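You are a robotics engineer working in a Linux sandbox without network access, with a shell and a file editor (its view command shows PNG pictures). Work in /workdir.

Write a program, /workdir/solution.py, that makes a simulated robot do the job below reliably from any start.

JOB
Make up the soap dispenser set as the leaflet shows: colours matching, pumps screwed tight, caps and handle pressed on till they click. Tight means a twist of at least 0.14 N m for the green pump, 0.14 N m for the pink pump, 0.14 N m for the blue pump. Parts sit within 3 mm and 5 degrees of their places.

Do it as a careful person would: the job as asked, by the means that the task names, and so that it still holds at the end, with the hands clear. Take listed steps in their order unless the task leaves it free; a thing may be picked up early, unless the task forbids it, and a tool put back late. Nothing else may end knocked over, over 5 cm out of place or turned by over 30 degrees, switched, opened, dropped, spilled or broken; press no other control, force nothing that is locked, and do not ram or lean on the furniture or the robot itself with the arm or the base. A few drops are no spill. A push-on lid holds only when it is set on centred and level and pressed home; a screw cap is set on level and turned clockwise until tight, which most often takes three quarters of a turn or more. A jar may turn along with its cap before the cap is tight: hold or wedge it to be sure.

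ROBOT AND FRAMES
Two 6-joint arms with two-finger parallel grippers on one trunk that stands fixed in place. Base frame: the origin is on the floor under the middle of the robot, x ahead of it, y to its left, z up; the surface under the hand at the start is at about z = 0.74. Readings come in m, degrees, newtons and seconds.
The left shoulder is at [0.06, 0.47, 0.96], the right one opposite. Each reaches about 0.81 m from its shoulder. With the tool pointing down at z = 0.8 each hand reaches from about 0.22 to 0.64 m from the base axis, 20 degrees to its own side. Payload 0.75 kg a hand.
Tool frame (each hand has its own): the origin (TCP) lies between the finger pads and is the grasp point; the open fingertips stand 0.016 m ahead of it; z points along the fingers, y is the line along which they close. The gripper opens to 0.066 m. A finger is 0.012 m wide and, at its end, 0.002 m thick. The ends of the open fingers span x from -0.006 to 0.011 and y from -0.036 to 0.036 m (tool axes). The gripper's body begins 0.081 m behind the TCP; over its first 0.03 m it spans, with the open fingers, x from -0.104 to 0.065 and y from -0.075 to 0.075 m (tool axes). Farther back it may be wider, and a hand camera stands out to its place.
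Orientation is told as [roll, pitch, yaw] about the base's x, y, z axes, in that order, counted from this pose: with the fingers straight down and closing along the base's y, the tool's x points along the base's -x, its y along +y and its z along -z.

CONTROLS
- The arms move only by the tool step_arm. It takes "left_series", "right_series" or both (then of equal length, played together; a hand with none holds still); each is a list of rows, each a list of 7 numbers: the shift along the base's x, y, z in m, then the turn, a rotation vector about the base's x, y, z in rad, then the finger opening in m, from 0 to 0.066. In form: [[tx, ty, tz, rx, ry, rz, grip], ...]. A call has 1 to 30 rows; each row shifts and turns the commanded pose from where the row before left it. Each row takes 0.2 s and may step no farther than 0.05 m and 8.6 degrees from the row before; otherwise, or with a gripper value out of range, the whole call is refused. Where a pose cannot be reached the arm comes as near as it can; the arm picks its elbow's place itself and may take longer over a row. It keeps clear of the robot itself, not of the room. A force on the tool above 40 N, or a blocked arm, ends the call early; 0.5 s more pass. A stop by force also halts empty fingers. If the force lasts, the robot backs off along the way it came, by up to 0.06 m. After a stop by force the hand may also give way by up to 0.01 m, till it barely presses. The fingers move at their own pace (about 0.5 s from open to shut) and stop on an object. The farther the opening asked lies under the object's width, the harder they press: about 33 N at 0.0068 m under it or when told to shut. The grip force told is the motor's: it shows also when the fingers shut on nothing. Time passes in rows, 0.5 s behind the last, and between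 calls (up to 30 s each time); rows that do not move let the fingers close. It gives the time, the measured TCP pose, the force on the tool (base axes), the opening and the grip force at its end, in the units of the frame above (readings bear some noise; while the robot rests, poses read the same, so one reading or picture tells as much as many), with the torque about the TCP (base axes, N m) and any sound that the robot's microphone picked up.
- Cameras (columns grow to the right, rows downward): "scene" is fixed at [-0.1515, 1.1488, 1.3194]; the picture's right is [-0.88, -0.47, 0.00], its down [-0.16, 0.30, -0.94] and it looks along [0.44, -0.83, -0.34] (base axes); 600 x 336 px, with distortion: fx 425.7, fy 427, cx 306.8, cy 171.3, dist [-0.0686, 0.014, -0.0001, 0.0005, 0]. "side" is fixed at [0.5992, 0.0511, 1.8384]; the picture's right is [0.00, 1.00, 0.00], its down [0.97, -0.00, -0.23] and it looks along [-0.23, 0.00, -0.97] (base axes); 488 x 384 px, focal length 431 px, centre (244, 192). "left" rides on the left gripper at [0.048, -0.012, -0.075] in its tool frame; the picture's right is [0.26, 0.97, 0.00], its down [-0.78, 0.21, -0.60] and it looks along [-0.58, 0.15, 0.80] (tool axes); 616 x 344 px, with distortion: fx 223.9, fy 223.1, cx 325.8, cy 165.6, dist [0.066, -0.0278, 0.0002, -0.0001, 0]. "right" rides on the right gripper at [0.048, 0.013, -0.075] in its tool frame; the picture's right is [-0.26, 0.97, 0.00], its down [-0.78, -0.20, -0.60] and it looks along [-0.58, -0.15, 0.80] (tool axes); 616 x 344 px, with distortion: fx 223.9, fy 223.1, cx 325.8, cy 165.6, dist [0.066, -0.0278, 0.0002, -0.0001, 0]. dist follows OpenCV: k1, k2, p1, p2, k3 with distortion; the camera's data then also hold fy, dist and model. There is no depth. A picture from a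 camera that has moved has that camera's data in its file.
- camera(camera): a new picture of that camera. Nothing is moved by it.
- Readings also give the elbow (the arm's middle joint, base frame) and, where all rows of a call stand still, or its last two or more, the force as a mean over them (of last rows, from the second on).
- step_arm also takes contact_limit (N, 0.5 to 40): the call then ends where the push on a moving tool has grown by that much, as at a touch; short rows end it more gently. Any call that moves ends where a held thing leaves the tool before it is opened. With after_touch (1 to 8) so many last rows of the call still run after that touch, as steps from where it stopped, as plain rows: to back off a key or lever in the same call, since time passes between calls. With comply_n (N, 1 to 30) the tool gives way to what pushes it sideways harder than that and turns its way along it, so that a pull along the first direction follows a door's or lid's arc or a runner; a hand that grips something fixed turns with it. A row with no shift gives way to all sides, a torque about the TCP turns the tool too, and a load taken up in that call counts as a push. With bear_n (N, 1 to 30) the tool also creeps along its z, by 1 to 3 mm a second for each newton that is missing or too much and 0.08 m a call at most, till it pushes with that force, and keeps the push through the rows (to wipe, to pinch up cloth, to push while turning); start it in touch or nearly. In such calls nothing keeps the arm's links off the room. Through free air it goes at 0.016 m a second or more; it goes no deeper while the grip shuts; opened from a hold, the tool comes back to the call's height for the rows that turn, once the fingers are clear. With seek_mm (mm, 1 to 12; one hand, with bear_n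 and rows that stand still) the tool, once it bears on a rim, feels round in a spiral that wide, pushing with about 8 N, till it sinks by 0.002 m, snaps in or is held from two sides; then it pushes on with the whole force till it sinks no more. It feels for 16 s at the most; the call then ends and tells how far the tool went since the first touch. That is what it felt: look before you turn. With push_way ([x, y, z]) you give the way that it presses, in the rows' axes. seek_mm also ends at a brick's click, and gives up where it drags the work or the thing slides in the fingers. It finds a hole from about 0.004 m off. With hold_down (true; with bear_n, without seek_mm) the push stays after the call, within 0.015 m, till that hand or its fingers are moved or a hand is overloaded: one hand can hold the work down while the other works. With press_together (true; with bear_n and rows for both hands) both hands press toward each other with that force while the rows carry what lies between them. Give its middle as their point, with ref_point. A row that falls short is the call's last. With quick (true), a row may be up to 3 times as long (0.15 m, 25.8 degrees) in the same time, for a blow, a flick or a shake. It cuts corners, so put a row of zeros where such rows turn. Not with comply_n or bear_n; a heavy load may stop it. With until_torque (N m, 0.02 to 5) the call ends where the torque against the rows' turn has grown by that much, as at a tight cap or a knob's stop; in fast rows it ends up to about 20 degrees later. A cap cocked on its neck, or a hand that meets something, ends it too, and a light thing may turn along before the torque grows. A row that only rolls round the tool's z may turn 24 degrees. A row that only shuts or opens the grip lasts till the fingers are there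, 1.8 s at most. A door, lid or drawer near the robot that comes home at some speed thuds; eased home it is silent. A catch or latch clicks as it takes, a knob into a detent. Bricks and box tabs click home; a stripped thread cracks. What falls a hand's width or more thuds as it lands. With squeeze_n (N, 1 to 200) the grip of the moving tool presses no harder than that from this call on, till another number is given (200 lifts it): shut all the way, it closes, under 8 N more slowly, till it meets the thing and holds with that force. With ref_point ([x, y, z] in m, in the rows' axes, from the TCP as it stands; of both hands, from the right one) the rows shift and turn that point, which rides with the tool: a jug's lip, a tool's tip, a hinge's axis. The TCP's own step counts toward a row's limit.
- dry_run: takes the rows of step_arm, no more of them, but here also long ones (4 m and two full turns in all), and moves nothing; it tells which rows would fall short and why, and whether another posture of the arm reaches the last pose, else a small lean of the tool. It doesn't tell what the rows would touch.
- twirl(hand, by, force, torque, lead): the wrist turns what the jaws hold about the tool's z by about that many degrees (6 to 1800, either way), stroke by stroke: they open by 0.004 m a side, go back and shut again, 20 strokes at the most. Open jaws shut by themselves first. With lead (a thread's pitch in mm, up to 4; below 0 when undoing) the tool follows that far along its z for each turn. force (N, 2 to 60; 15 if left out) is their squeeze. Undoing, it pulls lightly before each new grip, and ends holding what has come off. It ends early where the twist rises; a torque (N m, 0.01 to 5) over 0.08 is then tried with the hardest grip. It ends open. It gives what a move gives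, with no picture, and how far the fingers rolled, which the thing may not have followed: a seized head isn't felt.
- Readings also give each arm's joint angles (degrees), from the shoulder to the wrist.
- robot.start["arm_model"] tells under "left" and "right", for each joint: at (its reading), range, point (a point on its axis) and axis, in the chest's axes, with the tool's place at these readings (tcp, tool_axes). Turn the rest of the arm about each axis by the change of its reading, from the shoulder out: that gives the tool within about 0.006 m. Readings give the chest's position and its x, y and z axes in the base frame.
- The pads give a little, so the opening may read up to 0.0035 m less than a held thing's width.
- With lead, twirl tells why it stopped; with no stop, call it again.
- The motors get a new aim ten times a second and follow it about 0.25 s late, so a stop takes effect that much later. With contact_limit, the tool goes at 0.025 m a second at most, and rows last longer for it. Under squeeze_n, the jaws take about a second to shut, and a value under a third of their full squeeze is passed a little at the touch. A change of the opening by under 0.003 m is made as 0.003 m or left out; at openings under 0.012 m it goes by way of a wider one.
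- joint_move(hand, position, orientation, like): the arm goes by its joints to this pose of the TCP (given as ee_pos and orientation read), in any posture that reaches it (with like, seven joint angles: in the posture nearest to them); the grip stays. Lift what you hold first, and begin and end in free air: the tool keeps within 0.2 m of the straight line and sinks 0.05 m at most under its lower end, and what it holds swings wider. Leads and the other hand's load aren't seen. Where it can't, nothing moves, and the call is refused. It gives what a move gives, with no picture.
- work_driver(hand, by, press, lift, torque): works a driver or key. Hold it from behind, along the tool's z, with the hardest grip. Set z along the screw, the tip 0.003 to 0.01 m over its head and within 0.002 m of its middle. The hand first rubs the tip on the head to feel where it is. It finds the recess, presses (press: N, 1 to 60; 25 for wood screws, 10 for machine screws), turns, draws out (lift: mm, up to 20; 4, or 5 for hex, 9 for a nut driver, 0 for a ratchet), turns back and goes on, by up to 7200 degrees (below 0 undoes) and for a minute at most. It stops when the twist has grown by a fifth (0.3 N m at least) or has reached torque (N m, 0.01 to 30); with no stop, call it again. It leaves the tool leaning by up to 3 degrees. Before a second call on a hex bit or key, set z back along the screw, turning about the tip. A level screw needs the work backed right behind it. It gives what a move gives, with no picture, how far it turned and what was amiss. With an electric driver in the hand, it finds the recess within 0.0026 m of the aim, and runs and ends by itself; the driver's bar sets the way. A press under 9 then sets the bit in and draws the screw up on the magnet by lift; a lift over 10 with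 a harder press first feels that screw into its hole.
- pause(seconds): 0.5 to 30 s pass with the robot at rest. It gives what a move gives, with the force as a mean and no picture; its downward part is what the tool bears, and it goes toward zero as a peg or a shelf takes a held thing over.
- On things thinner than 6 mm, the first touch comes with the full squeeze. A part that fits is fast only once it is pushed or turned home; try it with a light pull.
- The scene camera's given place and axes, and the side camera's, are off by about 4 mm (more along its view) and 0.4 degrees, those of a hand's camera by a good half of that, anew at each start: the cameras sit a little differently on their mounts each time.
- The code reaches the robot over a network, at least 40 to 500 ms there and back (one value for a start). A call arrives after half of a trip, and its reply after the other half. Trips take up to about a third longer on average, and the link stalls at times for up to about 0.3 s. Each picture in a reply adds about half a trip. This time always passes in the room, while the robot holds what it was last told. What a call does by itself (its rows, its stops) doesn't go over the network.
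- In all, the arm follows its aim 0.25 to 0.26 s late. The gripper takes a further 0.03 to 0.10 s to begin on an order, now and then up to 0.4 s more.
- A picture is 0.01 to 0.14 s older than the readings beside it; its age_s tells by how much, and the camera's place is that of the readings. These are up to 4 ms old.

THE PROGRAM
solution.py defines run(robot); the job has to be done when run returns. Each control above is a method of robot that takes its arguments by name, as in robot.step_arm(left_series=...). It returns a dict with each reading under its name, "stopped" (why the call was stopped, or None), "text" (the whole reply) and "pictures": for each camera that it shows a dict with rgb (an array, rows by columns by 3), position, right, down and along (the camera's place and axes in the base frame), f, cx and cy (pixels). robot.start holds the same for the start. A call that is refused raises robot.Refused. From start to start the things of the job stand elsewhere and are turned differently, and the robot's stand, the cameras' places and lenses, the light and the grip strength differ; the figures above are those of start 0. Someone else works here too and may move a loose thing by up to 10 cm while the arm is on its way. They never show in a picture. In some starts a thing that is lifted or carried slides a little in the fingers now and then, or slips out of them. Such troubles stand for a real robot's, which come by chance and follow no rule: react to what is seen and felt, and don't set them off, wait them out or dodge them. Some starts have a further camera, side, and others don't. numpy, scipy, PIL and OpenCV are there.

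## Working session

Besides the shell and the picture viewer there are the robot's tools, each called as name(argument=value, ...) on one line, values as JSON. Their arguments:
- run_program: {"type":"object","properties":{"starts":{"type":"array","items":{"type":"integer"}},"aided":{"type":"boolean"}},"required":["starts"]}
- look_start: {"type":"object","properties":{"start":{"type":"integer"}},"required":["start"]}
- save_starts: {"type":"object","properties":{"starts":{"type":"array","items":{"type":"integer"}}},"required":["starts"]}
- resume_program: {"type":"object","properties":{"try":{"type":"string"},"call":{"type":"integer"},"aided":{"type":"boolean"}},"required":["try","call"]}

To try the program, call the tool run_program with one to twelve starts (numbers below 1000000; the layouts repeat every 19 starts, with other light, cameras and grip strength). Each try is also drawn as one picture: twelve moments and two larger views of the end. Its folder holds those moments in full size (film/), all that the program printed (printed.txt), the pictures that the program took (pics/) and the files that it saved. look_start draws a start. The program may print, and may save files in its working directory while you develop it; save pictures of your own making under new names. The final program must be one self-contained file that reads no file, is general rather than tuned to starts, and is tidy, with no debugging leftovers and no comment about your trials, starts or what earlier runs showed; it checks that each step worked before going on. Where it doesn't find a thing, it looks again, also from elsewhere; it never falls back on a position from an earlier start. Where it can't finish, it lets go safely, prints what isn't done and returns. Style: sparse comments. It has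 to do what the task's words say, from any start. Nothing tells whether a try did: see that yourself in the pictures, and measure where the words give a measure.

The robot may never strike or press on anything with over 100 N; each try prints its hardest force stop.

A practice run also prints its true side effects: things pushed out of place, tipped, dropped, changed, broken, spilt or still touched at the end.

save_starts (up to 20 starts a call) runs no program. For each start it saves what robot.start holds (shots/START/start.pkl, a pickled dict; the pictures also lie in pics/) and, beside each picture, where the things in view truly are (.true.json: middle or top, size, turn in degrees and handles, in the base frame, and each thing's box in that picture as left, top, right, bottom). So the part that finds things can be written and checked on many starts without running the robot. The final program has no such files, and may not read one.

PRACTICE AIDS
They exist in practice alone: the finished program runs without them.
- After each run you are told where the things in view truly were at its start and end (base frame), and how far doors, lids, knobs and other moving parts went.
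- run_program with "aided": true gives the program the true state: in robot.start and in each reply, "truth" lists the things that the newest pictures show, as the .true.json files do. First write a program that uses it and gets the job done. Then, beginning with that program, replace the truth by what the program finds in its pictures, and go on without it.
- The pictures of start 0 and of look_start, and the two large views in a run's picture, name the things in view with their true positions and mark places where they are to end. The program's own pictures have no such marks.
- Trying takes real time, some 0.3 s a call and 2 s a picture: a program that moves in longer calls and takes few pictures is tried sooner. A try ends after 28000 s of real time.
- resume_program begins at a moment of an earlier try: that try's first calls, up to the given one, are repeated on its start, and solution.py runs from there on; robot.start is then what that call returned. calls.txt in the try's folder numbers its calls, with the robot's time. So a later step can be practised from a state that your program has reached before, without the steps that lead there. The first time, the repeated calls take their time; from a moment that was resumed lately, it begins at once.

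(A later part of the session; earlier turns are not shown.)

```bash
cd /workdir && cat dev/p9z_steps.py
```

```text
# ---------------------------------------------------------------- the job

BOSS, STROKE = 31.5 * MM, 330 * DEG
LABEL_HALF, AZIMUTHS = 57 * DEG, np.arange(180) * 2 * DEG
# The ticket goes in leaning toward the robot, since the fingers find no room beside the bottles.
SLANTS = [pose(np.array([0.3, 0, 7.5]) * MM) @ turn(EY, -angle * DEG) for angle in (7, 9)]
# For each side that the ticket may lean or hang to: where shut fingers stop to right it, and their run-up (mm).
POKES = np.array([[(-5.3, 0, 40), (-7, 0, 0)], [(8.7, 27, 47), (6, 0, 0)], [(0, 34, 40), (0, 16, 0)], [(0, -34, 40), (0, -16, 0)]])


def on_boss(hand):
    return abs(hand.width - BOSS) < 3.5 * MM


class Job(Handler):
    """The steps of the leaflet. Each can be begun again after any Trouble."""

    def __init__(self, world):
        super().__init__(world)
        self.clicks = 0

    @property
    def clicked(self):
        """Whether a click has been heard in this step."""
        return self.world.link.clicks > self.clicks

    def bring(self, thing, poses):
        """Get a part over one of these poses, given in its seat's frame. Returns the hand and that pose."""
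        parent, seat = self.world.seat(thing)
        poses = [seat @ T for T in poses]
        goals = [parent.place() @ T for T in poses]
        self.empty_hands(thing)
        hand = thing.parent if thing.parent in self.world.hands else self.pick(thing, goals)
        dither = self.random.normal(0, 0.2 * MM * max(self.attempt - 1, 0), 3) * (1, 1, 0)
        return hand, pose(dither) @ self.carry(hand, thing, parent, poses)

    def off_seat(self, thing):
        """A part's pose in the frame of its seat."""
        parent, seat = self.world.seat(thing)
        return inv(parent.place() @ seat) @ thing.place()

    def is_set_in(self, thing):
        T = self.off_seat(thing)
        return thing.parent not in self.world.hands and norm(T[:3, 3] * (2, 1.5, 1)) < 0.012 and lean(T) < 20 * DEG

    def enter(self, hand, thing, T, point=np.zeros(3), touching=False):
        """Lower the held part past T, where a point of it may catch on a rim; if it does, rub till it slips in."""
        self.line(hand, self.tool_for(hand, thing, raised(T, -5 * MM)), 2.5 * MM, touching)
        for radius in (2.5 * MM, 4 * MM, 5.5 * MM, None):
            self.check_hold(hand)
            miss = apply(T, point) - apply(thing.place(), point)
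            dbg('enter', thing.name, -miss / MM, hand.reading('wrist_force'))  # DBG
            if miss[2] > 2.3 * MM or self.clicked:
                return
            if radius:
                hand.rub(apply(inv(hand.place()) @ thing.place(), point), np.r_[0.8 * miss[:2], -1.5 * MM], radius)
        self.back_off(hand, thing)

    def lower(self, hand, thing, T, slack):
        """Bring the held part on to T, or back off if it stays higher than the slack."""
        self.line(hand, self.tool_for(hand, thing, T), 2.5 * MM, True)
        self.check_hold(hand)
        dbg('lower', thing.name, (thing.place() - T)[:3, 3] / MM, hand.reading('wrist_force'))  # DBG
        if thing.place()[2, 3] - T[2, 3] > slack and not self.clicked:
            self.back_off(hand, thing)

    def back_off(self, hand, thing):
        hand.relax()
        self.withdraw(hand, max(0.8 * HOVER[thing.kind] - self.off_seat(thing)[2, 3], 0.012))
        raise Trouble(f"the {thing.name} does not go in")

    def confirm(self, thing, hands, proud=0.0):
        """See that a part stands on its seat, or about this far proud of it."""
        parent, seat = self.world.seat(thing)
        seat = raised(seat, proud) @ turn(EZ, heading(inv(parent.place()) @ thing.place()) * (thing.kind == "pump"))
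        self.stir()
        thing.put(parent, seat, spread((0.3, 0.3, 3), (1, 1, 0)))
        seen = self.look(*hands)
        height = (thing.place() - parent.place() @ seat)[2, 3]
        dbg('confirm', thing.name, seen[thing], round(height / MM, 1)); dbg_truth(self.world, thing, self.world.carrier)  # DBG
        thing.put(parent, raised(seat, np.clip(height, -proud, proud)), spread((0.1, 0.1, 0.3), (0.2, 0.2, 0)))
        return well_seen(seen, thing) and abs(height) < 2.5 * MM + proud

    def sits(self, thing, hand, proud=0.0):
        """Confirm a part, from two sides if need be."""
        if self.confirm(thing, [hand], proud):
            return True
        with suppress(Trouble):
            self.withdraw(hand, 0.03)
        self.watch(self.other(hand), apply(thing.place(), thing.skin))
        if self.confirm(thing, self.world.hands, proud):
            return True
        return thing.kind in ("pump", "cap") and self.right_bottle(thing, hand) and self.confirm(thing, self.world.hands, proud)

    def right_bottle(self, top, hand):
        """If the bottle under this pump or cap shows stuck askew in its hole, guide it back; tells whether it was."""
        bottle, home = self.world.bottles[top.colour], top.place()
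        carrier, seat = self.world.seat(bottle)
        starts = [raised(seat, 0.012) @ turn(T[:3, 0], 10 * DEG) for T in TURNS[::3]]
        seen = self.world.best_fit(bottle, self.shots, starts, spread((2, 2, 5), (3, 3, 0)))
        stuck = lean(bottle.place()) > 4 * DEG and well_seen({bottle: with_load(seen, bottle)}, bottle, 0.7)
        dbg('askew', stuck, with_load(seen, bottle), lean(bottle.place()) / DEG); dbg_truth(self.world, bottle)  # DBG
        if stuck:
            upright = self.within_reach(hand, self.across(hand, apply(home, EZ * 0.021)))
            askew = top.place() @ inv(home) @ upright
            self.visit(hand, pose(top.place()[:3, 2] * 0.04) @ askew, 0.056)
            self.line(hand, askew)
            hand.grip(0)
            self.line(hand, raised(upright, bottle.place()[2, 3] - (carrier.place() @ seat)[2, 3]), 2.5 * MM)
            self.line(hand, upright, 2.5 * MM)
            self.leave_boss(hand, 0.044)
        bottle.put(carrier, seat, spread((0.25, 0.25, 0.1), (0.2, 0.2, 0)))
        return stuck

    def across(self, hand, point):
        """Upright, with the pinch at this point and the jaws across the row of bottles."""
        return pose(point, facing(heading(self.world.carrier.place()) - hand.sign * 90 * DEG)) @ pose(-PINCH)

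    def insist(self, thing, hand, proud=0.0):
        """A part that is not seen in its place counts as loose again."""
        if not self.sits(thing, hand, proud):
            thing.attach(self.world.board)
            thing.loosen(spread(5, 8))
            if not well_seen(self.world.fit(self.shots), thing):
                self.missing[thing] = [thing.place()]
            raise Trouble(f"the {thing.name} is not in its place")

    def fit_bottle(self, bottle):
        hand, goal = self.bring(bottle, TURNS)
        self.align(hand, bottle, raised(goal, HOLE_DEPTH + 4 * MM), 0.9 * MM)
        self.enter(hand, bottle, raised(goal, HOLE_DEPTH - 6 * MM))
        self.lower(hand, bottle, raised(goal, -2 * MM), 9 * MM)
        self.release(hand, bottle, self.world.board, 0.03)
        self.insist(bottle, hand)

    def fit_pump(self, pump):
        bottle = self.world.bottles[pump.colour]
        if not self.is_set_in(pump):
            hand, goal = self.bring(pump, TURNS)
            self.align(hand, pump, raised(goal, 0.097), 3.5 * MM, EZ * -77 * MM)
            self.align(hand, pump, raised(goal, 0.036), 2.5 * MM)
            local = inv(bottle.place()) @ goal
            self.measure(hand, pump, 1, 2)
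            goal = bottle.place() @ local
            self.align(hand, pump, raised(goal, 0.017), 0.8 * MM)
            self.enter(hand, pump, raised(goal, 12.5 * MM))
            self.lower(hand, pump, raised(goal, -2 * MM), THREAD + 6 * MM)
            self.release(hand, pump, bottle, 0.055)
        hand = self.nearest(pump.place()[:3, 3])
        self.visit(hand, self.over_boss(hand, pump, -STROKE / 2, 0.042), 0.05)
        self.insist(pump, hand, THREAD)
        sweep = [np.r_[hand.q[:5], roll] for roll in HEADINGS]
        if self.clearance(hand, sweep, [], sinks=(0, -0.05)).min() < 0.06:
            self.park(self.other(hand))
        for angle in (STROKE, STROKE, 130 * DEG):
            self.turn_pump(hand, pump, -STROKE / 2, angle, 16)
            tight = angle < STROKE and self.tighten(hand, pump)
            self.leave_boss(hand, 0.011 if angle == STROKE else 0.044)
        if not self.sits(pump, hand) or not tight:
            raise Trouble(f"the {pump.name} is not tight")
        self.face_label(hand, pump)

    def over_boss(self, hand, pump, roll, height):
        """Upright, with the fingertips this high over the collar and the last joint at roll."""
        point = pump.place()[:3, 3] + EZ * (COLLAR + 5 * MM + height)
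        x, y, _ = point - hand.chain.shoulder
        yaw = np.arctan2(y, x) - roll - hand.belief.x[hand.joint_slots][5]
        return self.within_reach(hand, pose(point, facing(yaw)) @ pose(-PINCH))

    def turn_pump(self, hand, pump, roll, angle, newtons):
        """One stroke. The jaws hold the boss, so that the fingertips can bear on the collar below it."""
        hand.opening = 0.046
        if abs(roll - hand.q[5]) > 5 * DEG:
            hand.spin(roll - hand.q[5], 22 * DEG)
        for height in (1.5 * MM, 3.5 * MM, 0, 5.5 * MM):
            self.settle(hand, self.over_boss(hand, pump, roll, height + 1.5 * MM), 1.1 * MM, PINCH, 6)
            hand.grip(0)
            dbg('boss', hand.width, (apply(hand.place(), PINCH) - pump.place()[:3, 3]) / MM)  # DBG
            if on_boss(hand):
                break
            self.leave_boss(hand)
        else:
            raise Trouble(f"the {pump.name} could not be gripped")
        if newtons:
            hand.push(newtons)
        hand.spin(angle, 12 * DEG, True, force=-EZ * newtons)
        pump.local = pump.local @ turn(EZ, -angle)
        pump.local[2, 3] = max(PUMP_SEAT, pump.local[2, 3] - THREAD * abs(angle) / (720 * DEG))
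        dbg('turned', (apply(hand.place(), PINCH) - pump.place()[:3, 3]) / MM, hand.reading('wrist_force'), dbg_rel(self.world, pump))  # DBG

    def leave_boss(self, hand, rise=0.011):
        hand.relax()
        hand.grip(0.046)
        self.withdraw(hand, rise)

    def tighten(self, hand, pump):
        """Press the bottle down and cant it in its hole so that it sticks, and turn till the twist stops the hand."""
        carrier, upright, stops = self.world.carrier.place(), hand.q, 0
        homeward = carrier[:3, 1] * (1 if (inv(carrier) @ self.world.board.place())[1, 3] > 0 else -1)
        pivot = pose(apply(pump.parent.place(), EZ * HOLE_DEPTH / 2))
        for side in (homeward, -homeward):
            canted = hand.solve(pivot @ turn(np.cross(EZ, side), 2 * DEG) @ inv(pivot) @ hand.place(), 3 * DEG)
            if canted is not None and (canted[2] > 45 * DEG or side[1] * hand.sign > 0):
                break
        else:
            side, canted = hand.sign * carrier[:3, 1], upright
        force = 7 * side - 28 * EZ
        while stops < 2 and on_boss(hand) and hand.q[5] < STROKE / 2 - 25 * DEG:
            hand.push(28)
            hand.follow(np.linspace(hand.goal, np.r_[canted[:5], hand.goal[5]], 4)[1:], True, force=force)
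            hand.spin(min(60 * DEG, STROKE / 2 - hand.q[5]), 3 * DEG, True, force=force, rest=0, until_torque=0.25)
            stops += on_boss(hand) and "torque" in str(hand.link.read["stopped"])
            dbg('wedge', bool(hand.link.read["stopped"]), hand.q[5] // DEG, dbg_rel(self.world, pump))  # DBG
        pump.local = pump.local @ turn(EZ, upright[5] - hand.q[5])
        if on_boss(hand):
            hand.follow(np.linspace(hand.q, np.r_[upright[:5], hand.q[5]], 4), True)
        return stops > 0

    def label_votes(self, hand, pump, yaw):
        """Look at the bottle. For each azimuth: above zero where the label shows, below where the bare bottle does."""
        bottle, out = pump.parent, np.c_[np.cos(AZIMUTHS), np.sin(AZIMUTHS), 0 * AZIMUTHS]
        T = pose(pump.place()[:3, 3] + EZ * 0.07, facing(heading(bottle.place()) + yaw)) @ pose(EX * 0.06 - PINCH)
        self.visit(hand, self.within_reach(hand, T), OPEN)
        self.stir()
        self.look(hand)
        view, camera = self.shots[0].view, self.shots[0].camera
        points = apply(bottle.place(), out * 24.7 * MM + np.linspace(50, 70, 5)[:, None, None] * EZ * MM).reshape(-1, 3)
        toward = out[:, :2] @ unit(apply(inv(bottle.place()), camera[:3, 3])[:2]) > np.cos(45 * DEG)
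        toward &= out[:, 0] < -np.cos(71 * DEG)  # farther round, the next bottle tints the label
        white = np.clip((0.21 - sample(view.saturation, view.project(camera, points))) / 0.04, -1, 1)
        votes = white * self.visible(view, camera, points, self.world.placed())
        dbg('votes', ''.join('#+ -.'[int(np.clip(2.5 - 2.5 * v, 0, 4))] for v in (toward * votes.reshape(5, -1).mean(0))[40:141]))  # DBG
        return toward * votes.reshape(5, -1).mean(0)

    def face_label(self, hand, pump):
        """Look for an edge of the label from the front left and right, and turn the label to the front."""
        covers = np.abs(wrap(AZIMUTHS[:, None] - AZIMUTHS)) < LABEL_HALF
        for tolerance in (2, 2, 2.3, 2.6, 3, 3.5):
            score = np.zeros(len(AZIMUTHS))
            for side in (hand.sign, -hand.sign):
                score += covers @ self.label_votes(hand, pump, -side * 45 * DEG)
                odds = np.exp(score - score.max())
                middle = np.angle(odds * covers[odds.argmax()] @ np.exp(1j * AZIMUTHS))
                angle, doubt = wrap(middle - np.pi), np.sqrt(odds @ wrap(AZIMUTHS - middle) ** 2 / odds.sum())
                dbg('label', round(wrap(middle - np.pi) / DEG), round(doubt / DEG), dbg_rel(self.world, pump))  # DBG
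                if doubt < 6 * DEG < abs(angle):
                    break
            if abs(angle) < tolerance * DEG:
                return
            angle += 2 * np.pi * (angle < STROKE - 2 * np.pi)
            roll = np.clip(hand.q[5], -STROKE / 2 - min(angle, 0), STROKE / 2 - max(angle, 0))
            self.visit(hand, self.over_boss(hand, pump, roll, 0.042), 0.05)
            self.turn_pump(hand, pump, roll, angle, 0)
            self.leave_boss(hand, 0.044)
        print(f"The label of the {pump.parent.name} may not face the front.")

    def press(self, hand, forces):
        """Push down ever harder till the part clicks."""
        for newtons in forces:
            if not self.clicked and hand.reading("wrist_force")[2] < 32:
                hand.push(newtons)
                dbg('press', newtons, hand.place()[:3, 3] / MM, hand.reading('wrist_force'), hand.width)  # DBG

    def press_top(self, thing):
        """Press a part that stands in place home with the fingertips. Returns the hand."""
        top = apply(thing.place(), EZ * thing.skin[:, 2].max())
        hand = self.nearest(top)
        T = self.across(hand, top + EZ * 5 * MM)
        self.visit(hand, self.within_reach(hand, raised(T, 0.025)), thing.solids[0].radius)
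        self.settle(hand, self.within_reach(hand, raised(T, 5 * MM)), MM, PINCH)
        self.line(hand, raised(hand.place(), -8 * MM), 2.5 * MM)
        self.press(hand, (10, 17, 23, 28, 33, 38))
        hand.relax()
        self.withdraw(hand, 0.03)
        hand.grip(OPEN)
        return hand

    def snap_on(self, thing):
        """Press a part that has been set on home: in the grip, and failing that from above."""
        hand = thing.parent if thing.parent in self.world.hands else self.nearest(thing.place()[:3, 3])
        if self.held(hand):
            self.press(hand, (9, 16, 22) if abs(hand.place()[2, 1]) < 0.5 else ())
            self.release(hand, thing, self.world.board, 0.045)
        if not self.clicked:
            self.insist(thing, hand, 3.5 * MM)
            hand = self.press_top(thing)
        if not self.clicked:
            raise Trouble(f"the {thing.name} has not clicked home")
        if not self.sits(thing, hand, 1.5 * MM):
            print(f"The {thing.name} has clicked, but does not show well in its place.")

    def fit_cap(self, cap):
        if not self.clicked:
            hand, goal = self.bring(cap, TURNS)
            past_nozzle = pose(self.world.pumps[cap.colour].place()[:3, 0] * -2.3 * MM) @ goal
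            self.align(hand, cap, raised(past_nozzle, 0.037), 0.9 * MM)
            self.enter(hand, cap, raised(past_nozzle, 0.03))
            self.lower(hand, cap, raised(goal, 0.013), 7 * MM)
            self.enter(hand, cap, raised(goal, 7.3 * MM))
        self.snap_on(cap)

    def fit_ticket(self, ticket):
        if not self.is_set_in(ticket):
            self.slot_ticket(ticket)
        hand = self.nearest(ticket.place()[:3, 3])
        for _ in range(4):
            T = self.see_ticket(hand, ticket)
            if lean(T) < (2.2 + self.attempt) * DEG and T[2, 3] < 2.5 * MM:
                return
            self.poke_ticket(hand, *max(POKES, key=lambda poke: unit(poke[1]) @ (T[0, 2], T[2, 1], 0)))
        raise Trouble("the ticket does not stand straight")

    def slot_ticket(self, ticket):
        """One corner goes into the slot and on to its end; let go, the ticket then drops in."""
        hand, goal = self.bring(ticket, SLANTS)
        corner = leading_corner(inv(ticket.place()) @ hand.place())
        onward = self.world.carrier.place()[:3, :3] @ unit(corner)
        short = pose(-6 * MM * onward) @ goal
        self.align(hand, ticket, pose((-2 * MM, 0, 0.026)) @ short, np.array([2, 4]) * MM, corner)
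        self.align(hand, ticket, raised(short, 10 * MM), np.array([0.7, 3]) * MM, corner)
        self.enter(hand, ticket, raised(short, 6 * MM), corner)
        for _ in range(3):
            sink = apply(self.off_seat(ticket), corner)[2] - SLANTS[0][2, 3]
            self.line(hand, pose(8 * MM * onward - sink * EZ) @ hand.place(), 2.5 * MM)
            self.measure(hand, ticket, 0.7, 3)
            near, far = apply(self.off_seat(ticket), [corner, -corner])
            dbg('corners', near / MM, far / MM, hand.reading('wrist_force'))  # DBG
            if near[2] > SLOT_DEPTH - 2.5 * MM or abs(near[0]) > 3.5 * MM or abs(far[0]) > 5 * MM:
                self.back_off(hand, ticket)
            if abs(far[1]) < 36 * MM:
                break
        ticket.attach(self.world.board)
        hand.grip(7 * MM)
        self.line(hand, pose(goal[:3, 2] * (0.03, 0, 0.03)) @ hand.place())
        ticket.put(*self.world.seat(ticket), np.zeros(6))

    def at_slot(self, point):
        """The pinch at a point given in millimetres from the ticket's seat, with the hand leaning away from the caps."""
        carrier, seat = self.world.seat(self.world.ticket)
        return carrier.place() @ seat @ pose(np.array(point) * MM, facing(0, 25 * DEG)) @ pose(-PINCH)

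    def see_ticket(self, hand, ticket):
        """The ticket's pose in the frame of its seat: standing in the slot, or hanging on either end of it."""
        carrier, seat = self.world.seat(ticket)
        self.visit(hand, self.at_slot((-14, 0, 75)), OPEN)
        self.stir()
        ticket.attach(carrier)
        starts = [raised(seat, abs(side) * 7 * MM) @ turn(EX, side * 12 * DEG) for side in (0, 1, -1)]
        seen = self.world.best_fit(ticket, [self.world.shoot(hand)], starts, spread((0.3, 1.5, 0.4), (3, 4, 0.3)))
        dbg('ticket', seen[ticket], self.off_seat(ticket)[:3, 3] / MM, self.off_seat(ticket)[:2, 2] / DEG); dbg_truth(self.world, ticket)  # DBG
        if not well_seen(seen, ticket):
            self.lose(ticket)
            raise Trouble("the ticket is not in its slot")
        return self.off_seat(ticket) @ turn(EY, DEG)  # its top edge shows a little nearer than it is

    def poke_ticket(self, hand, stop, run_up):
        start = self.at_slot(stop + run_up)
        hand.grip(MM)
        self.visit(hand, raised(start, 0.025))
        self.settle(hand, start, MM, PINCH)
        self.line(hand, self.at_slot(stop), 1.5 * MM)
        self.line(hand, start, 3 * MM)
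        self.withdraw(hand, 0.02)

    def fit_handle(self, handle):
        if not self.clicked:
            hand, goal = self.bring(handle, TURNS[::12])
            self.align(hand, handle, raised(goal, HOLE_DEPTH + 4 * MM), 0.8 * MM)
            self.enter(hand, handle, raised(goal, HOLE_DEPTH - 2 * MM))
            self.lower(hand, handle, raised(goal, 2 * MM), 8 * MM)
        self.snap_on(handle)

    def persist(self, step, thing):
        """Try a step again after trouble; every third time with a new grasp, unless the part would fall flat."""
        self.clicks, troubles = self.world.link.clicks, []
        for self.attempt in range(9):
            try:
                for hand in self.world.hands:
                    self.check_hold(hand)
                self.find_missing()
                if self.attempt % 3 == 0 and not self.clicked:
                    self.empty_hands(self.world.ticket)
                return step(thing)
            except Trouble as trouble:
                dbg('TROUBLE', self.world.link.calls, trouble)  # DBG
                troubles.append(trouble)
            if sum(isinstance(trouble, NotFound) for trouble in troubles) > 2:
                break
        raise troubles[-1]

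    def inspect(self, parts):
        """Look the set over from two sides; returns the parts that do not show in their places."""
        for hand in self.world.hands:
            self.watch(hand, np.vstack([apply(part.place(), part.skin[::4]) for part in parts]))
        self.stir()
        seen = self.world.fit([self.world.shoot(hand) for hand in self.world.hands])
        stacks = {part: with_load(seen, part) for part in parts}
        return [part for part in parts if stacks[part][0] > 48 and not well_seen(stacks, part, 0.4)]

    def empty_hands(self, keep=None):
        for hand in self.world.hands:
            thing = self.held(hand)
            if thing in (None, keep):
                continue
            for stand in self.stands(thing)[:6]:
                with suppress(Trouble):
                    if self.held(hand):
                        self.set_down(hand, thing, stand)
            if self.held(hand):
                self.put_away(hand, thing)

    def clear_hands(self):
        """Put down what is held, and draw both hands back."""
        for hand in self.world.hands:
            try:
                self.empty_hands()
                self.park(hand)
            except Trouble as trouble:
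                print(f"Not parked: {trouble}.")


def run(robot):
    world = World(Link(robot))
    job = Job(world)
    steps = ([(job.fit_bottle, bottle) for bottle in world.bottles.values()]
             + [(job.fit_pump, pump) for pump in world.pumps.values()]
             + [(job.fit_cap, cap) for cap in world.caps.values()]
             + [(job.fit_ticket, world.ticket), (job.fit_handle, world.handle)])
    parts = [thing for _, thing in steps]
    try:
        job.survey()
        while steps:
            dbg_save(job, steps[0][1].name)  # DBG
            job.persist(*steps[0])
            del steps[0]
        amiss = ", ".join(thing.name for thing in job.inspect(parts))
        print(f"Not seen in place at the end: {amiss}." if amiss else "The set is made up.")
    except Exception as trouble:
        if not isinstance(trouble, Trouble): import traceback; dbg('TROUBLE', traceback.format_exc())  # DBG
        print(f"Stopped: {trouble}. Not done: {', '.join(thing.name for _, thing in steps) or 'the last look'}.")
    job.clear_hands()
```

```bash
cd /workdir && cat dev/p6_world.py; cat ks.py; cat build.sh
```

```text
# ---------------------------------------------------------------- what is where

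SLOWLY = (1, 1, 0.8, 0.6, 0.45, 0.3, 0.2, 0.1, 0)  # how a fit from afar narrows its search for edges


class Belief:
    """One Gaussian over the arms' errors and the poses of all things."""

    def __init__(self):
        self.x, self.P = np.zeros(0), np.zeros((0, 0))

    def reserve(self, deviations):
        slots = slice(len(self.x), len(self.x) + 6)
        self.x, self.P = np.pad(self.x, (0, 6)), np.pad(self.P, (0, 6))
        self.P[slots, slots] = np.diag(np.square(deviations))
        return slots


class Thing:
    """A rigid body that rides on a parent: the board, another part or a hand."""

    def __init__(self, belief, kind, solids, colour=None):
        self.belief, self.kind, self.solids, self.colour = belief, kind, solids, colour
        self.name = f"{colour} {kind}" if colour in COLOURS else kind
        self.slots = belief.reserve(np.zeros(6))
        self.parent = self.local = None
        self.typical = {"ticket": 0.7, "handle": 0.8}.get(kind, 0.9)  # the share of its outline that a picture bears out
        self.skin = np.vstack([apply(solid.place, solid.skin()) for solid in solids])

    @property
    def known(self):
        return self.local is not None and (not isinstance(self.parent, Thing) or self.parent.known)

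    def rides_on(self, other):
        return self is other or isinstance(self.parent, Thing) and self.parent.rides_on(other)

    def place(self, postures=None):
        T = self.local @ small(self.belief.x[self.slots])
        return self.parent.place(postures) @ T if self.parent else T

    def motion(self, postures=None):
        """How the body moves, as a twist in the base frame, with each number of the belief."""
        S = self.parent.motion(postures) if self.parent else np.zeros((6, len(self.belief.x)))
        S[:, self.slots] = adjoint(self.place(postures))
        return S

    def put(self, parent, local, deviations, about=None):
        self.parent, self.local = parent, local
        self.belief.x[self.slots] = self.belief.P[self.slots] = self.belief.P[:, self.slots] = 0
        self.loosen(deviations, about)

    def forget(self):
        self.put(None, None, np.zeros(6))

    def loosen(self, deviations, about=None):
        A = np.eye(6) if about is None else adjoint(inv(self.place()) @ about)
        self.belief.P[self.slots, self.slots] += A * np.square(deviations) @ A.T

    def attach(self, parent):
        """Ride on another parent from now on, without moving."""
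        T, F = self.place(), np.eye(len(self.belief.x))
        F[self.slots] = adjoint(inv(T)) @ (self.motion() - parent.motion())
        self.belief.P = F @ self.belief.P @ F.T
        self.belief.x[self.slots] = 0
        self.parent, self.local = parent, inv(parent.place()) @ T


class Hand(Arm):
    """An arm whose true pose differs from its readings by joint, base and tool errors."""

    def __init__(self, link, side, belief):
        super().__init__(link, side)
        self.belief, self.sign = belief, 1 if side == "left" else -1
        self.joint_slots = belief.reserve(np.array([0.8, 0.6, 0.6, 2.0, 2.0, 2.2]) * DEG)
        self.base_slots = belief.reserve(spread((3, 3, 1.5), (0.3, 0.4, 0)))
        self.tool_slots = belief.reserve(spread((0.5, 0.5, 0.7), (0.12, 0.12, 0)))
        view = View(link.read["pictures"][side])
        self.nominal = inv(self.chain.forward(self.q)) @ view.told
        fits = [fit_mount(view, self.nominal, self.width, 4 * MM * way) for way in np.r_[[0 * EX], np.eye(3), -np.eye(3)]]
        self.mount = max(fits, key=lambda fit: fit[1])[0]
        for piece in finger_pieces(self.width):
            view.blank(view.clear, self.mount, piece)
        self.open_view, self.tint = view, BOARD_TINT

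    def base(self):
        return pose(self.chain.shoulder) @ small(self.belief.x[self.base_slots]) @ pose(-self.chain.shoulder)

    def place_at(self, q):
        x = self.belief.x
        return self.base() @ self.chain.forward(q + x[self.joint_slots]) @ small(x[self.tool_slots])

    def place(self, postures=None):
        return self.place_at(postures[self.side] if postures else self.q)

    def motion(self, postures=None):
        q = postures[self.side] if postures else self.q
        T, S = self.place_at(q), np.zeros((6, len(self.belief.x)))
        S[:, self.joint_slots] = adjoint(pose(T[:3, 3])) @ self.chain.jacobian(q + self.belief.x[self.joint_slots])
        S[:, self.base_slots] = adjoint(pose(self.chain.shoulder))
        S[:, self.tool_slots] = adjoint(T)
        return S

    def solve(self, T, spare=0.0):
        """The joint readings at which the tool truly is at T, with spare room to the limits; or None."""
        x = self.belief.x
        q = self.chain.inverse(inv(self.base()) @ T @ inv(small(x[self.tool_slots])), -5 * DEG)
        if q is None:
            return None
        q = q - x[self.joint_slots]
        room = min((q - self.chain.low).min(), (self.chain.high - q).min(), q[4] - 8 * DEG, q[2] - self.chain.crook - 6 * DEG)
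        return q if room > spare + 0.5 * DEG else None

    def balls(self, q, points=np.zeros((0, 3))):
        """Palm, forearm and further points in tool axes as x, y, z, radius."""
        _, elbow, wrist, _ = self.chain.frames(q)
        return np.vstack([np.c_[apply(self.place_at(q), np.r_[PALM[:, :3], points]), np.pad(PALM[:, 3], (0, len(points)))],
                          np.c_[np.linspace(wrist, elbow, 7), np.full(7, 0.045)]])


class Shot:
    """A picture from a hand's camera and both arms' postures at that time."""

    def __init__(self, hand, picture, hands):
        self.hand, self.view = hand, View(picture, hand.tint)
        self.postures = {other.side: other.q for other in hands}
        self.number = hand.link.calls  # DBG
        q = hand.q
        J = hand.chain.jacobian(q) * spread(1, 0.2)[:, None] ** -1
        miss = between(hand.chain.forward(q), self.view.told @ inv(hand.nominal)) / spread(1, 0.2)
        self.postures[hand.side] = q + np.linalg.solve(J.T @ J + np.eye(6) / DEG ** 2, J.T @ miss)
        camera, other = self.camera, hands[hands[0] is hand]
        own, bodies = ([apply(arm.place(self.postures), piece) for piece in finger_pieces(arm.width)] for arm in (hand, other))
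        bodies += [centre + 1.2 * radius * np.r_[np.eye(3), -np.eye(3)] for *centre, radius in other.balls(other.q)]
        self.view.hide(camera, own + [points for points in bodies if apply(inv(camera), points)[:, 2].min() > 0.01])

    @property
    def camera(self):
        return self.hand.place(self.postures) @ self.hand.mount


class World:
    """Keeps the belief in step with the pictures by fitting the things' outlines."""

    def __init__(self, link):
        self.link, self.belief = link, Belief()
        self.hands = [Hand(link, side, self.belief) for side in ("left", "right")]
        self.board = Thing(self.belief, "board", board_solids())
        self.carrier = Thing(self.belief, "carrier", carrier_solids(), "wood")
        self.ticket = Thing(self.belief, "ticket", ticket_solids(), "ticket")
        self.handle = Thing(self.belief, "handle", handle_solids(), "wood")
        self.bottles, self.pumps, self.caps = (
            {colour: Thing(self.belief, kind, solids(colour), colour) for colour in COLOURS}
            for kind, solids in (("bottle", bottle_solids), ("pump", pump_solids), ("cap", cap_solids)))
        self.things = [self.board, self.carrier, self.ticket, self.handle,
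                       *self.bottles.values(), *self.pumps.values(), *self.caps.values()]

    def placed(self, postures=None):
        places = [(thing, thing.place(postures)) for thing in self.things if thing.known]
        return [(thing, solid, T @ solid.place) for thing, T in places for solid in thing.solids] + [(self.board, PLINTH, PLINTH.place)]

    def seat(self, thing):
        """What a part sits on in the finished set, and where."""
        if thing.kind == "pump":
            return self.bottles[thing.colour], pose(EZ * PUMP_SEAT)
        if thing.kind == "cap":
            return self.pumps[thing.colour], pose(EZ * COLLAR)
        return self.carrier, pose((SLOT_X * (thing is self.ticket), HOLE_Y.get(thing.colour, 0) * MM, FLOOR))

    def shoot(self, hand):
        return Shot(hand, self.link.call("camera", camera=hand.side)["pictures"][hand.side], self.hands)

    def match(self, shot, trust):
        """Outline misses in pixels, their slopes over the belief, search spans, weights and owners."""
        camera, placed = shot.camera, self.placed(shot.postures)
        edges = Edges(shot.view, camera, placed)
        owners = np.array([self.things.index(thing) for thing, _, _ in placed])[edges.solid]
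        pull = np.c_[edges.normal, np.cross(edges.point, edges.normal)] / norm(edges.point - camera[:3, 3])[:, None]
        eye_motion = shot.hand.motion(shot.postures)
        J = -pull @ eye_motion
        for index in np.unique(owners):
            J[owners == index] += pull[owners == index] @ self.things[index].motion(shot.postures)
        doubt = np.sqrt(np.abs((J @ self.belief.P * J).sum(1))) * shot.view.focal[0]
        span = 2.5 + trust * np.minimum(3 * doubt + 1, 26)
        edges.measure(shot.view, camera, span)
        jitter = -pull @ np.c_[eye_motion[:, shot.hand.joint_slots] * 0.05 * DEG, np.eye(6, 3) * 0.2 * MM]
        weight = edges.found / (1 + np.bincount(edges.solid, minlength=1)[edges.solid] / 15)
        scale = 1 / edges.per_pixel
        return edges.shift * scale, np.c_[J, jitter] * scale[:, None], span, weight, owners

    def fit(self, shots, trusts=(1, 0.6, 0.3, 0.1, 0)):
        """Update the belief. Returns for each thing how many outline points were due and how many were met."""
        belief, prior = self.belief, self.belief.x
        n = len(prior)
        for trust in trusts:
            matches = [self.match(shot, trust) for shot in shots]
            left = [miss for miss, *_ in matches]
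            for tight in (0.8, 0.5, 0.3, 0.3):
                H, b, jitters = np.zeros((n, n)), np.zeros(n), []
                for (miss, J, span, weight, _), rest in zip(matches, left):
                    weighted = J.T * (weight / (0.2 * span) ** 2 / (1 + (rest / (tight * span)) ** 2) ** 2)
                    A, g = weighted @ J, weighted @ miss
                    jitter = np.linalg.solve(A[n:, n:] + np.eye(9), np.c_[A[n:, :n], g[n:]])
                    H += A[:n, :n] - A[:n, n:] @ jitter[:, :n]
                    b += g[:n] - A[:n, n:] @ jitter[:, n]
                    jitters.append(jitter)
                P = np.linalg.solve(np.eye(n) + belief.P @ H, belief.P)
                step = prior + P @ (b + H @ (belief.x - prior)) - belief.x
                left = [miss - J @ np.r_[step, jitter[:, n] - jitter[:, :n] @ step]
                        for (miss, J, *_), jitter in zip(matches, jitters)]
            belief.x = belief.x + step
        belief.P = (P + P.T) / 2
        owners = np.hstack([match[4] for match in matches])
        met = np.hstack([(match[3] > 0) & (np.abs(rest) < 1.2) for match, rest in zip(matches, left)])
        seen = {thing: (np.sum(owners == index), np.sum(met[owners == index])) for index, thing in enumerate(self.things)}
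        dbg_fit(self, shots, seen)  # DBG
        return seen

    def best_fit(self, thing, shots, starts, deviations, about=None):
        """Fit from several poses of a thing on its parent, and keep the one that the pictures bear out best."""
        belief, kept, results = self.belief, (self.belief.x, self.belief.P), []
        for local in starts:
            belief.x, belief.P = map(np.copy, kept)
            thing.put(thing.parent, local, deviations, about)
            seen = self.fit(shots, (1, 1, 0.6, 0.3, 0.1, 0))
            results.append((seen[thing][1] / (seen[thing][0] + 10), seen, local, belief.x, belief.P))
        _, seen, thing.local, belief.x, belief.P = max(results, key=lambda result: result[0])
        return seen

    def find_board(self, shots):
        """Slide a plan of the grey board with its wooden fittings over a plan made from the pictures."""
        cell = 0.006
        grid = np.mgrid[0:1:cell, -0.95:0.95:cell, 0.76:0.77:1][..., 0].transpose(1, 2, 0)
        plan = np.zeros(grid.shape[:2], np.float32)
        for shot in shots:
            view = shot.view
            grey = (view.saturation < 0.2) & (view.light > 0.45 * np.median(view.light[view.clear > 0]))
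            plan += sample((view.masks["wood"] - grey) * view.clear, view.project(shot.camera, grid))
        plan = np.clip(plan, -2, 2)
        patch = np.mgrid[-0.18:0.33:cell, -0.53:0.53:cell, 0:1][..., 0].transpose(1, 2, 0)
        board, *fittings = [solid for solid in self.board.solids + self.carrier.solids if solid.stuff != "hole"]
        best = (-np.inf, None)
        for yaw in np.arange(-30, 31, 1.5) * DEG:
            local = (patch @ about_z(yaw))[..., :2]
            outside = [(np.abs(local - solid.place[:2, 3]) - solid.half[:2]).max(-1) for solid in [board] + fittings]
            nearest = np.min(outside[1:], 0)
            wood = np.minimum(-outside[0], nearest)
            template = np.where(wood < 0, outside[0] < 0.04, np.where(wood < 0.04, -1, -0.2))
            score = cv2.matchTemplate(plan, np.float32(template), cv2.TM_CCORR)
            i, j = np.unravel_index(score.argmax(), score.shape)
            if score[i, j] > best[0]:
                best = score[i, j], pose([*(grid[i, j] - patch[0, 0])[:2], 0.749], about_z(yaw))
        return best[1]

    def shows_board(self, shots):
        """Whether each of the pictures shows the board where it is believed to be."""
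        matches = [self.match(shot, 0.3) for shot in shots]
        found = [weight[owners == self.things.index(self.board)] > 0 for *_, weight, owners in matches]
        dbg('shows_board', [(len(points), round(float(points.mean()), 2)) for points in found])  # DBG
        return all(points.sum() > 0.5 * len(points) - 10 for points in found)

    def refind_board(self, shots):
        """Find the board anew; if that fails, the belief stays as it was."""
        belief, board = self.belief, self.board
        kept, height = (board.local, belief.x.copy(), belief.P.copy()), board.place()[2, 3]
        T = self.find_board(shots)
        board.put(None, raised(T, height - T[2, 3]), spread((15, 15, 0.3), (0.05, 0.05, 2)))
        self.fit(shots, SLOWLY)
        if self.shows_board(shots):
            return True
        board.local, belief.x, belief.P = kept
        return False

    def search(self, thing, shots):
        """Resting poses on the board or the table, best first, that put the thing on its colour in the pictures."""
        board, maps = self.board.place(), []
        for shot in shots:
            view, camera = shot.view, shot.camera
            bare = np.median(view.light[(view.saturation < 0.2) & (view.clear > 0)])
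            label = (view.saturation < 0.3) & (view.light > 1.2 * bare)
            any_part = np.max([label] + [view.masks[colour] for colour in (thing.colour, *COLOURS)], 0)
            evidence = (view.masks[thing.colour] + any_part - 1) * view.clear
            for _, solid, T in self.placed(shot.postures):
                beside = np.ones_like(evidence)
                view.blank(beside, camera, apply(T, solid.skin()), 6)
                if solid.stuff == thing.colour:
                    evidence *= beside
                elif solid.stuff == "wood":
                    evidence = np.maximum(evidence, evidence * beside)
                elif solid.stuff == "board" and thing.colour == "wood":
                    evidence *= 1 - beside
            maps.append((evidence, view, camera))

        def votes(points):
            return np.array([sample(evidence, view.project(camera, apply(board, points))) for evidence, view, camera in maps])

        inner = np.vstack([apply(solid.place, solid.skin() * 0.85) for solid in thing.solids if solid.stuff == thing.colour])
        inner = inner[::len(inner) // 40 * 2 + 1]
        spots = np.mgrid[-0.16:0.34:0.005, -0.66:0.66:0.005, 0:1].reshape(3, -1).T
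        spots[:, 2] = -9 * MM * (self.board.solids[0].distance(spots - self.board.solids[0].place[:3, 3]) > MM)
        results = []
        for rest, headings in RESTS[thing.kind]:
            middle, found = apply(rest, inner).mean(0), []
            centred = votes(spots + EZ * middle[2])
            near = spots[(centred.max(0) > 0.5) & (centred.sum(0) > -0.5)]
            for yaw in headings if len(near) else []:
                T = turn(EZ, yaw) @ pose(-middle * (1, 1, 0)) @ rest
                cast_votes = votes(near[:, None] + apply(T, inner))
                score = cast_votes.mean(2).sum(0) / (np.abs(cast_votes).mean(2).sum(0) + 0.4)
                score *= np.sqrt(np.maximum(cast_votes.max(0), 0).mean(1))
                found.append((score.max(), pose(near[score.argmax()]) @ T))
            results += sorted(found, key=lambda entry: -entry[0])[:4]
        dbg('search', thing.name, [(round(float(s), 2), *(T[:3, 3] / MM).round().tolist(), round(lean(T) / DEG)) for s, T in results[:3]])  # DBG
        return [T for score, T in results if score > max(0.25, 0.75 * max(score for score, _ in results))]

    def locate(self, thing, shots, guesses=()):
        """Find a loose part anew in these pictures, at rest or at a guessed pose; tells whether that worked."""
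        belief, best = self.belief, (0, None)
        thing.forget()
        kept = belief.P
        for T in self.search(thing, shots) + [inv(self.board.place()) @ T for T in guesses]:
            belief.P = np.zeros_like(kept)
            self.lay(thing, T, 6)
            due, met = self.fit(shots)[thing]
            merit = met / (due + 10) + 0.04 * (lean(T) < 20 * DEG)
            if merit > max(0.6 * thing.typical, best[0]):
                best = merit, inv(self.board.place()) @ thing.place()
        belief.P = kept
        thing.forget()
        if best[0]:
            self.lay(thing, best[1], 3)
        return thing.known

    def lay(self, thing, T, doubt):
        """Take a part to lie loose at T, give or take some millimetres."""
        thing.put(self.board, T, spread(0.1, 0.1))
        turned = thing.kind not in ROUND or abs(T[2, 2]) < 0.9
        propped = apply(T, thing.skin)[:, 2].min() > 3 * MM or thing.kind == "pump"
        deviations = doubt * spread((1, 1, 0.05 + 0.5 * propped), (0.5 * propped, 0.5 * propped, 1.5 * turned))
        thing.loosen(deviations, pose(apply(thing.place(), thing.skin.mean(0))))

    def take_stock(self, shots):
        """Find the board and what stands in its fittings; tells whether the pictures bear it out."""
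        for hand in self.hands:
            views = [shot.view for shot in shots if shot.hand is hand]
            for _ in range(2):
                hand.tint = np.median([view.neutral_tint() for view in views], 0)
                for view in views:
                    view.balance(hand.tint)
        self.board.put(None, self.find_board(shots), spread((15, 15, 2), (0.05, 0.05, 2)))
        self.carrier.put(self.board, pose(), spread((1, 1, 0), (0, 0, 0.5)))
        self.ticket.put(self.board, pose(np.r_[TICKET_STAND, 0] * MM), spread((0.5, 2, 0.1), (0.1, 1, 1)))
        self.handle.put(self.board, pose(np.r_[HANDLE_STAND, 0] * MM), spread((0.5, 0.5, 0.1), (0.1, 1, 0.2)))
        seen = self.fit(shots, SLOWLY)
        seats = [np.array([RACK_X, y, RACK_TOP]) * MM for y in RACK_Y]
        for colour, pump in self.pumps.items():
            collars = [apply(self.board.place(), seat + pump.skin[:16] * 0.8) for seat in seats]
            votes = sum(sample(shot.view.masks[colour], shot.view.project(shot.camera, collars)).mean(1) for shot in shots)
            pump.put(self.board, pose(seats[votes.argmax()]), spread((1.5, 1.5, 0.3), 0.3))
        return self.shows_board(shots) and all(met > max(0.5 * due, 60) for due, met in (seen[self.board], seen[self.carrier]))
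# kinematic dry run of the whole job: ks.py starts...
import os; os.environ['DBGLOG']='/tmp/ks%d.txt'%os.getpid()
import inspect, sys, json, time, pickle
import lib
from lib import *
LOG=[]
lib.dbg=lambda *a: LOG.append(' '.join(map(str,a)))
lib.dbg_truth=lambda *a: None
lib.dbg_rel=lambda *a: ''
class FLink:
    def __init__(s,st): s.read=dict(st); s.clicks=0; s.calls=0; s.rows=0; s.pics=0
realq=Arm.q.fget
Arm.q=property(lambda s: s.__dict__.setdefault('_q',None) if s.__dict__.get('_q') is not None else realq(s))
Arm.width=property(lambda s: s.__dict__.get('_w',OPEN))
def follow(s,path,touching=False,force=(0,0,0),rest=1,opening=None,**o):
    path=list(path) or [s.q]
    job=s.link.job; th=job.held(s)
    if s.opening>0: s._w=s.opening
    if job.world.board.known:
        fine=np.vstack([np.linspace(a,b,3)[1:] for a,b in zip([s.q]+list(path),path)])
        ign=[job.cur]+[sys._getframe(k).f_locals.get('thing') for k in (1,2,3,4) if k<len(inspect.stack(0))]
        c=job.clearance(s,fine,job.obstacles(s,ign)).min()
        if c<1*MM:
            who=[t.name for t in job.world.things if t.known and t is not job.cur and job.clearance(s,fine,[(so,T) for tt,so,T in job.world.placed() if tt is t],sinks=()).min()<1*MM]
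            who+=[s.side[0]]+[sys._getframe(k).f_code.co_name for k in (1,2)]
            job.near[(job.cur.name,tuple(who))]=min(job.near.get((job.cur.name,tuple(who)),9),round(c/MM,1))
    if opening: s.opening=s._w=opening
    s._q=np.array(path[-1]); s.goal=s._q; s.link.calls+=1; s.link.rows+=len(path)+rest
    s.link.read['stopped']='torque' if 'until_torque' in o else None
    if force[2]<-8 and job.cur.kind in('cap','handle'): s.link.clicks+=1
    return True
Arm.follow=follow
def grip(s,o):
    s.opening=o; j=s.link.job; s.link.calls+=1; s.link.rows+=3
    s._w=o if o>0 else sys._getframe(1).f_locals.get('thick',BOSS+MM)-MM
Arm.grip=grip
class Seen(dict):
    def __missing__(s,k): return (50,50)
def look(s,*h): s.world.link.pics+=len(h); return Seen()
Finder.look=look
World.shoot=lambda *a:None
def bf(s,t,sh,starts,*a): t.put(t.parent,starts[0],np.zeros(6)); return Seen()
World.best_fit=bf
_ft=Job.fit_ticket
def ft(s,t):
    _ft(s,t); h=s.nearest(t.place()[:3,3])
    for p in POKES: s.poke_ticket(h,*p); s.see_ticket(h,t)
Job.fit_ticket=ft
def face(s,h,p):
    for side in (h.sign,-h.sign):
        T = pose(p.place()[:3, 3] + EZ * 0.07, facing(-side*45*DEG)) @ pose(EX * 0.06 - PINCH)
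        s.visit(h, s.within_reach(h, T), OPEN)
    s.visit(h, s.over_boss(h, p, -STROKE/2, 0.042), 0.05); s.turn_pump(h,p,-STROKE/2,3,0); s.leave_boss(h,.044)
    s.visit(h, s.within_reach(h, T), OPEN)
Job.face_label=face
def setup(S,seed=0):
    st=pickle.load(open(f'shots/{S}/start.pkl','rb')); link=FLink(st); w=World(link); job=Job(w); link.job=job; job.cur=w.board; job.near={}
    tr={}
    for c,s in itertools.product(('left','right','scene','side'),(S%19,S%19+19)):
        tr.update({t['name']:t for t in json.load(open(f'shots/{s}/pics/000_{c}.true.json'))['things']})
    for h in w.hands: job.park(h)
    rng=np.random.default_rng(S+seed); w.belief.x[:36]=rng.normal(0,1,36)*np.sqrt(np.diag(w.belief.P)[:36])
    o=np.r_[tr['bottle carrier']['centre'][:2],.749]+[.006,0,0]; z=np.zeros(6)
    w.board.put(None,pose(o),z); w.carrier.put(w.board,pose(),z)
    w.ticket.put(w.board,pose(np.r_[TICKET_STAND,0]*MM),z); w.handle.put(w.board,pose(np.r_[HANDLE_STAND,0]*MM),z)
    for t in w.things[4:]:
        u=tr[t.name]; c=np.array(u['centre'])-o
        if u['tilt']>45: T=pose(c)@turn(EZ,(u['yaw']+float(os.environ.get('LY',0)))*DEG)@turn(EY,90*DEG)@pose(-EZ*.053)
        else: T=pose((c[0],c[1],RACK_TOP*MM*(t.kind=='pump')))
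        t.put(w.board,T,z)
    return w,job
if __name__=='__main__':
  for S in map(int,sys.argv[1:]):
    LOG.clear(); t0=time.process_time(); w,job=setup(S)
    steps=([(job.fit_bottle,b) for b in w.bottles.values()]+[(job.fit_pump,p) for p in w.pumps.values()]+[(job.fit_cap,c) for c in w.caps.values()]+[(job.fit_ticket,w.ticket),(job.fit_handle,w.handle)])
    out=[]
    for f,t in steps:
        job.cur=t; n=len(LOG)
        try: job.persist(f,t)
        except Trouble as e:
            out.append(f'FAIL {t.name} {e}'); t.put(*w.seat(t),np.zeros(6))
        pl=[l.split() for l in LOG[n:] if l.startswith('plan')]; tb={l.split(' ',2)[2] for l in LOG[n:] if l.startswith('TROUBLE')}
        if pl:
            p=pl[-1]; i=p.index('tilt'); out.append(f"{t.kind[0]}:{p[i-2]}{p[i-1][0]}{p[i+1]}"+(f'x{len(pl)}' if len(pl)>1 else '')+(str(tb) if tb else ''))
    print(S,w.board.place()[:2,3],' '.join(out),'| calls',w.link.calls,'rows',w.link.rows,'pics',w.link.pics,'cpu %.0f'%(time.process_time()-t0),job.near or '',flush=True)
    open(f'/tmp/ks_{S}.txt','w').write('\n'.join(LOG))
#!/bin/bash
# build.sh [extra file]: lib.py = dev/p*.py ; solution.py = lib.py + extra
cd /workdir; cat dev/p[0-9]*.py > lib.py; cat lib.py $1 > solution.py
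```

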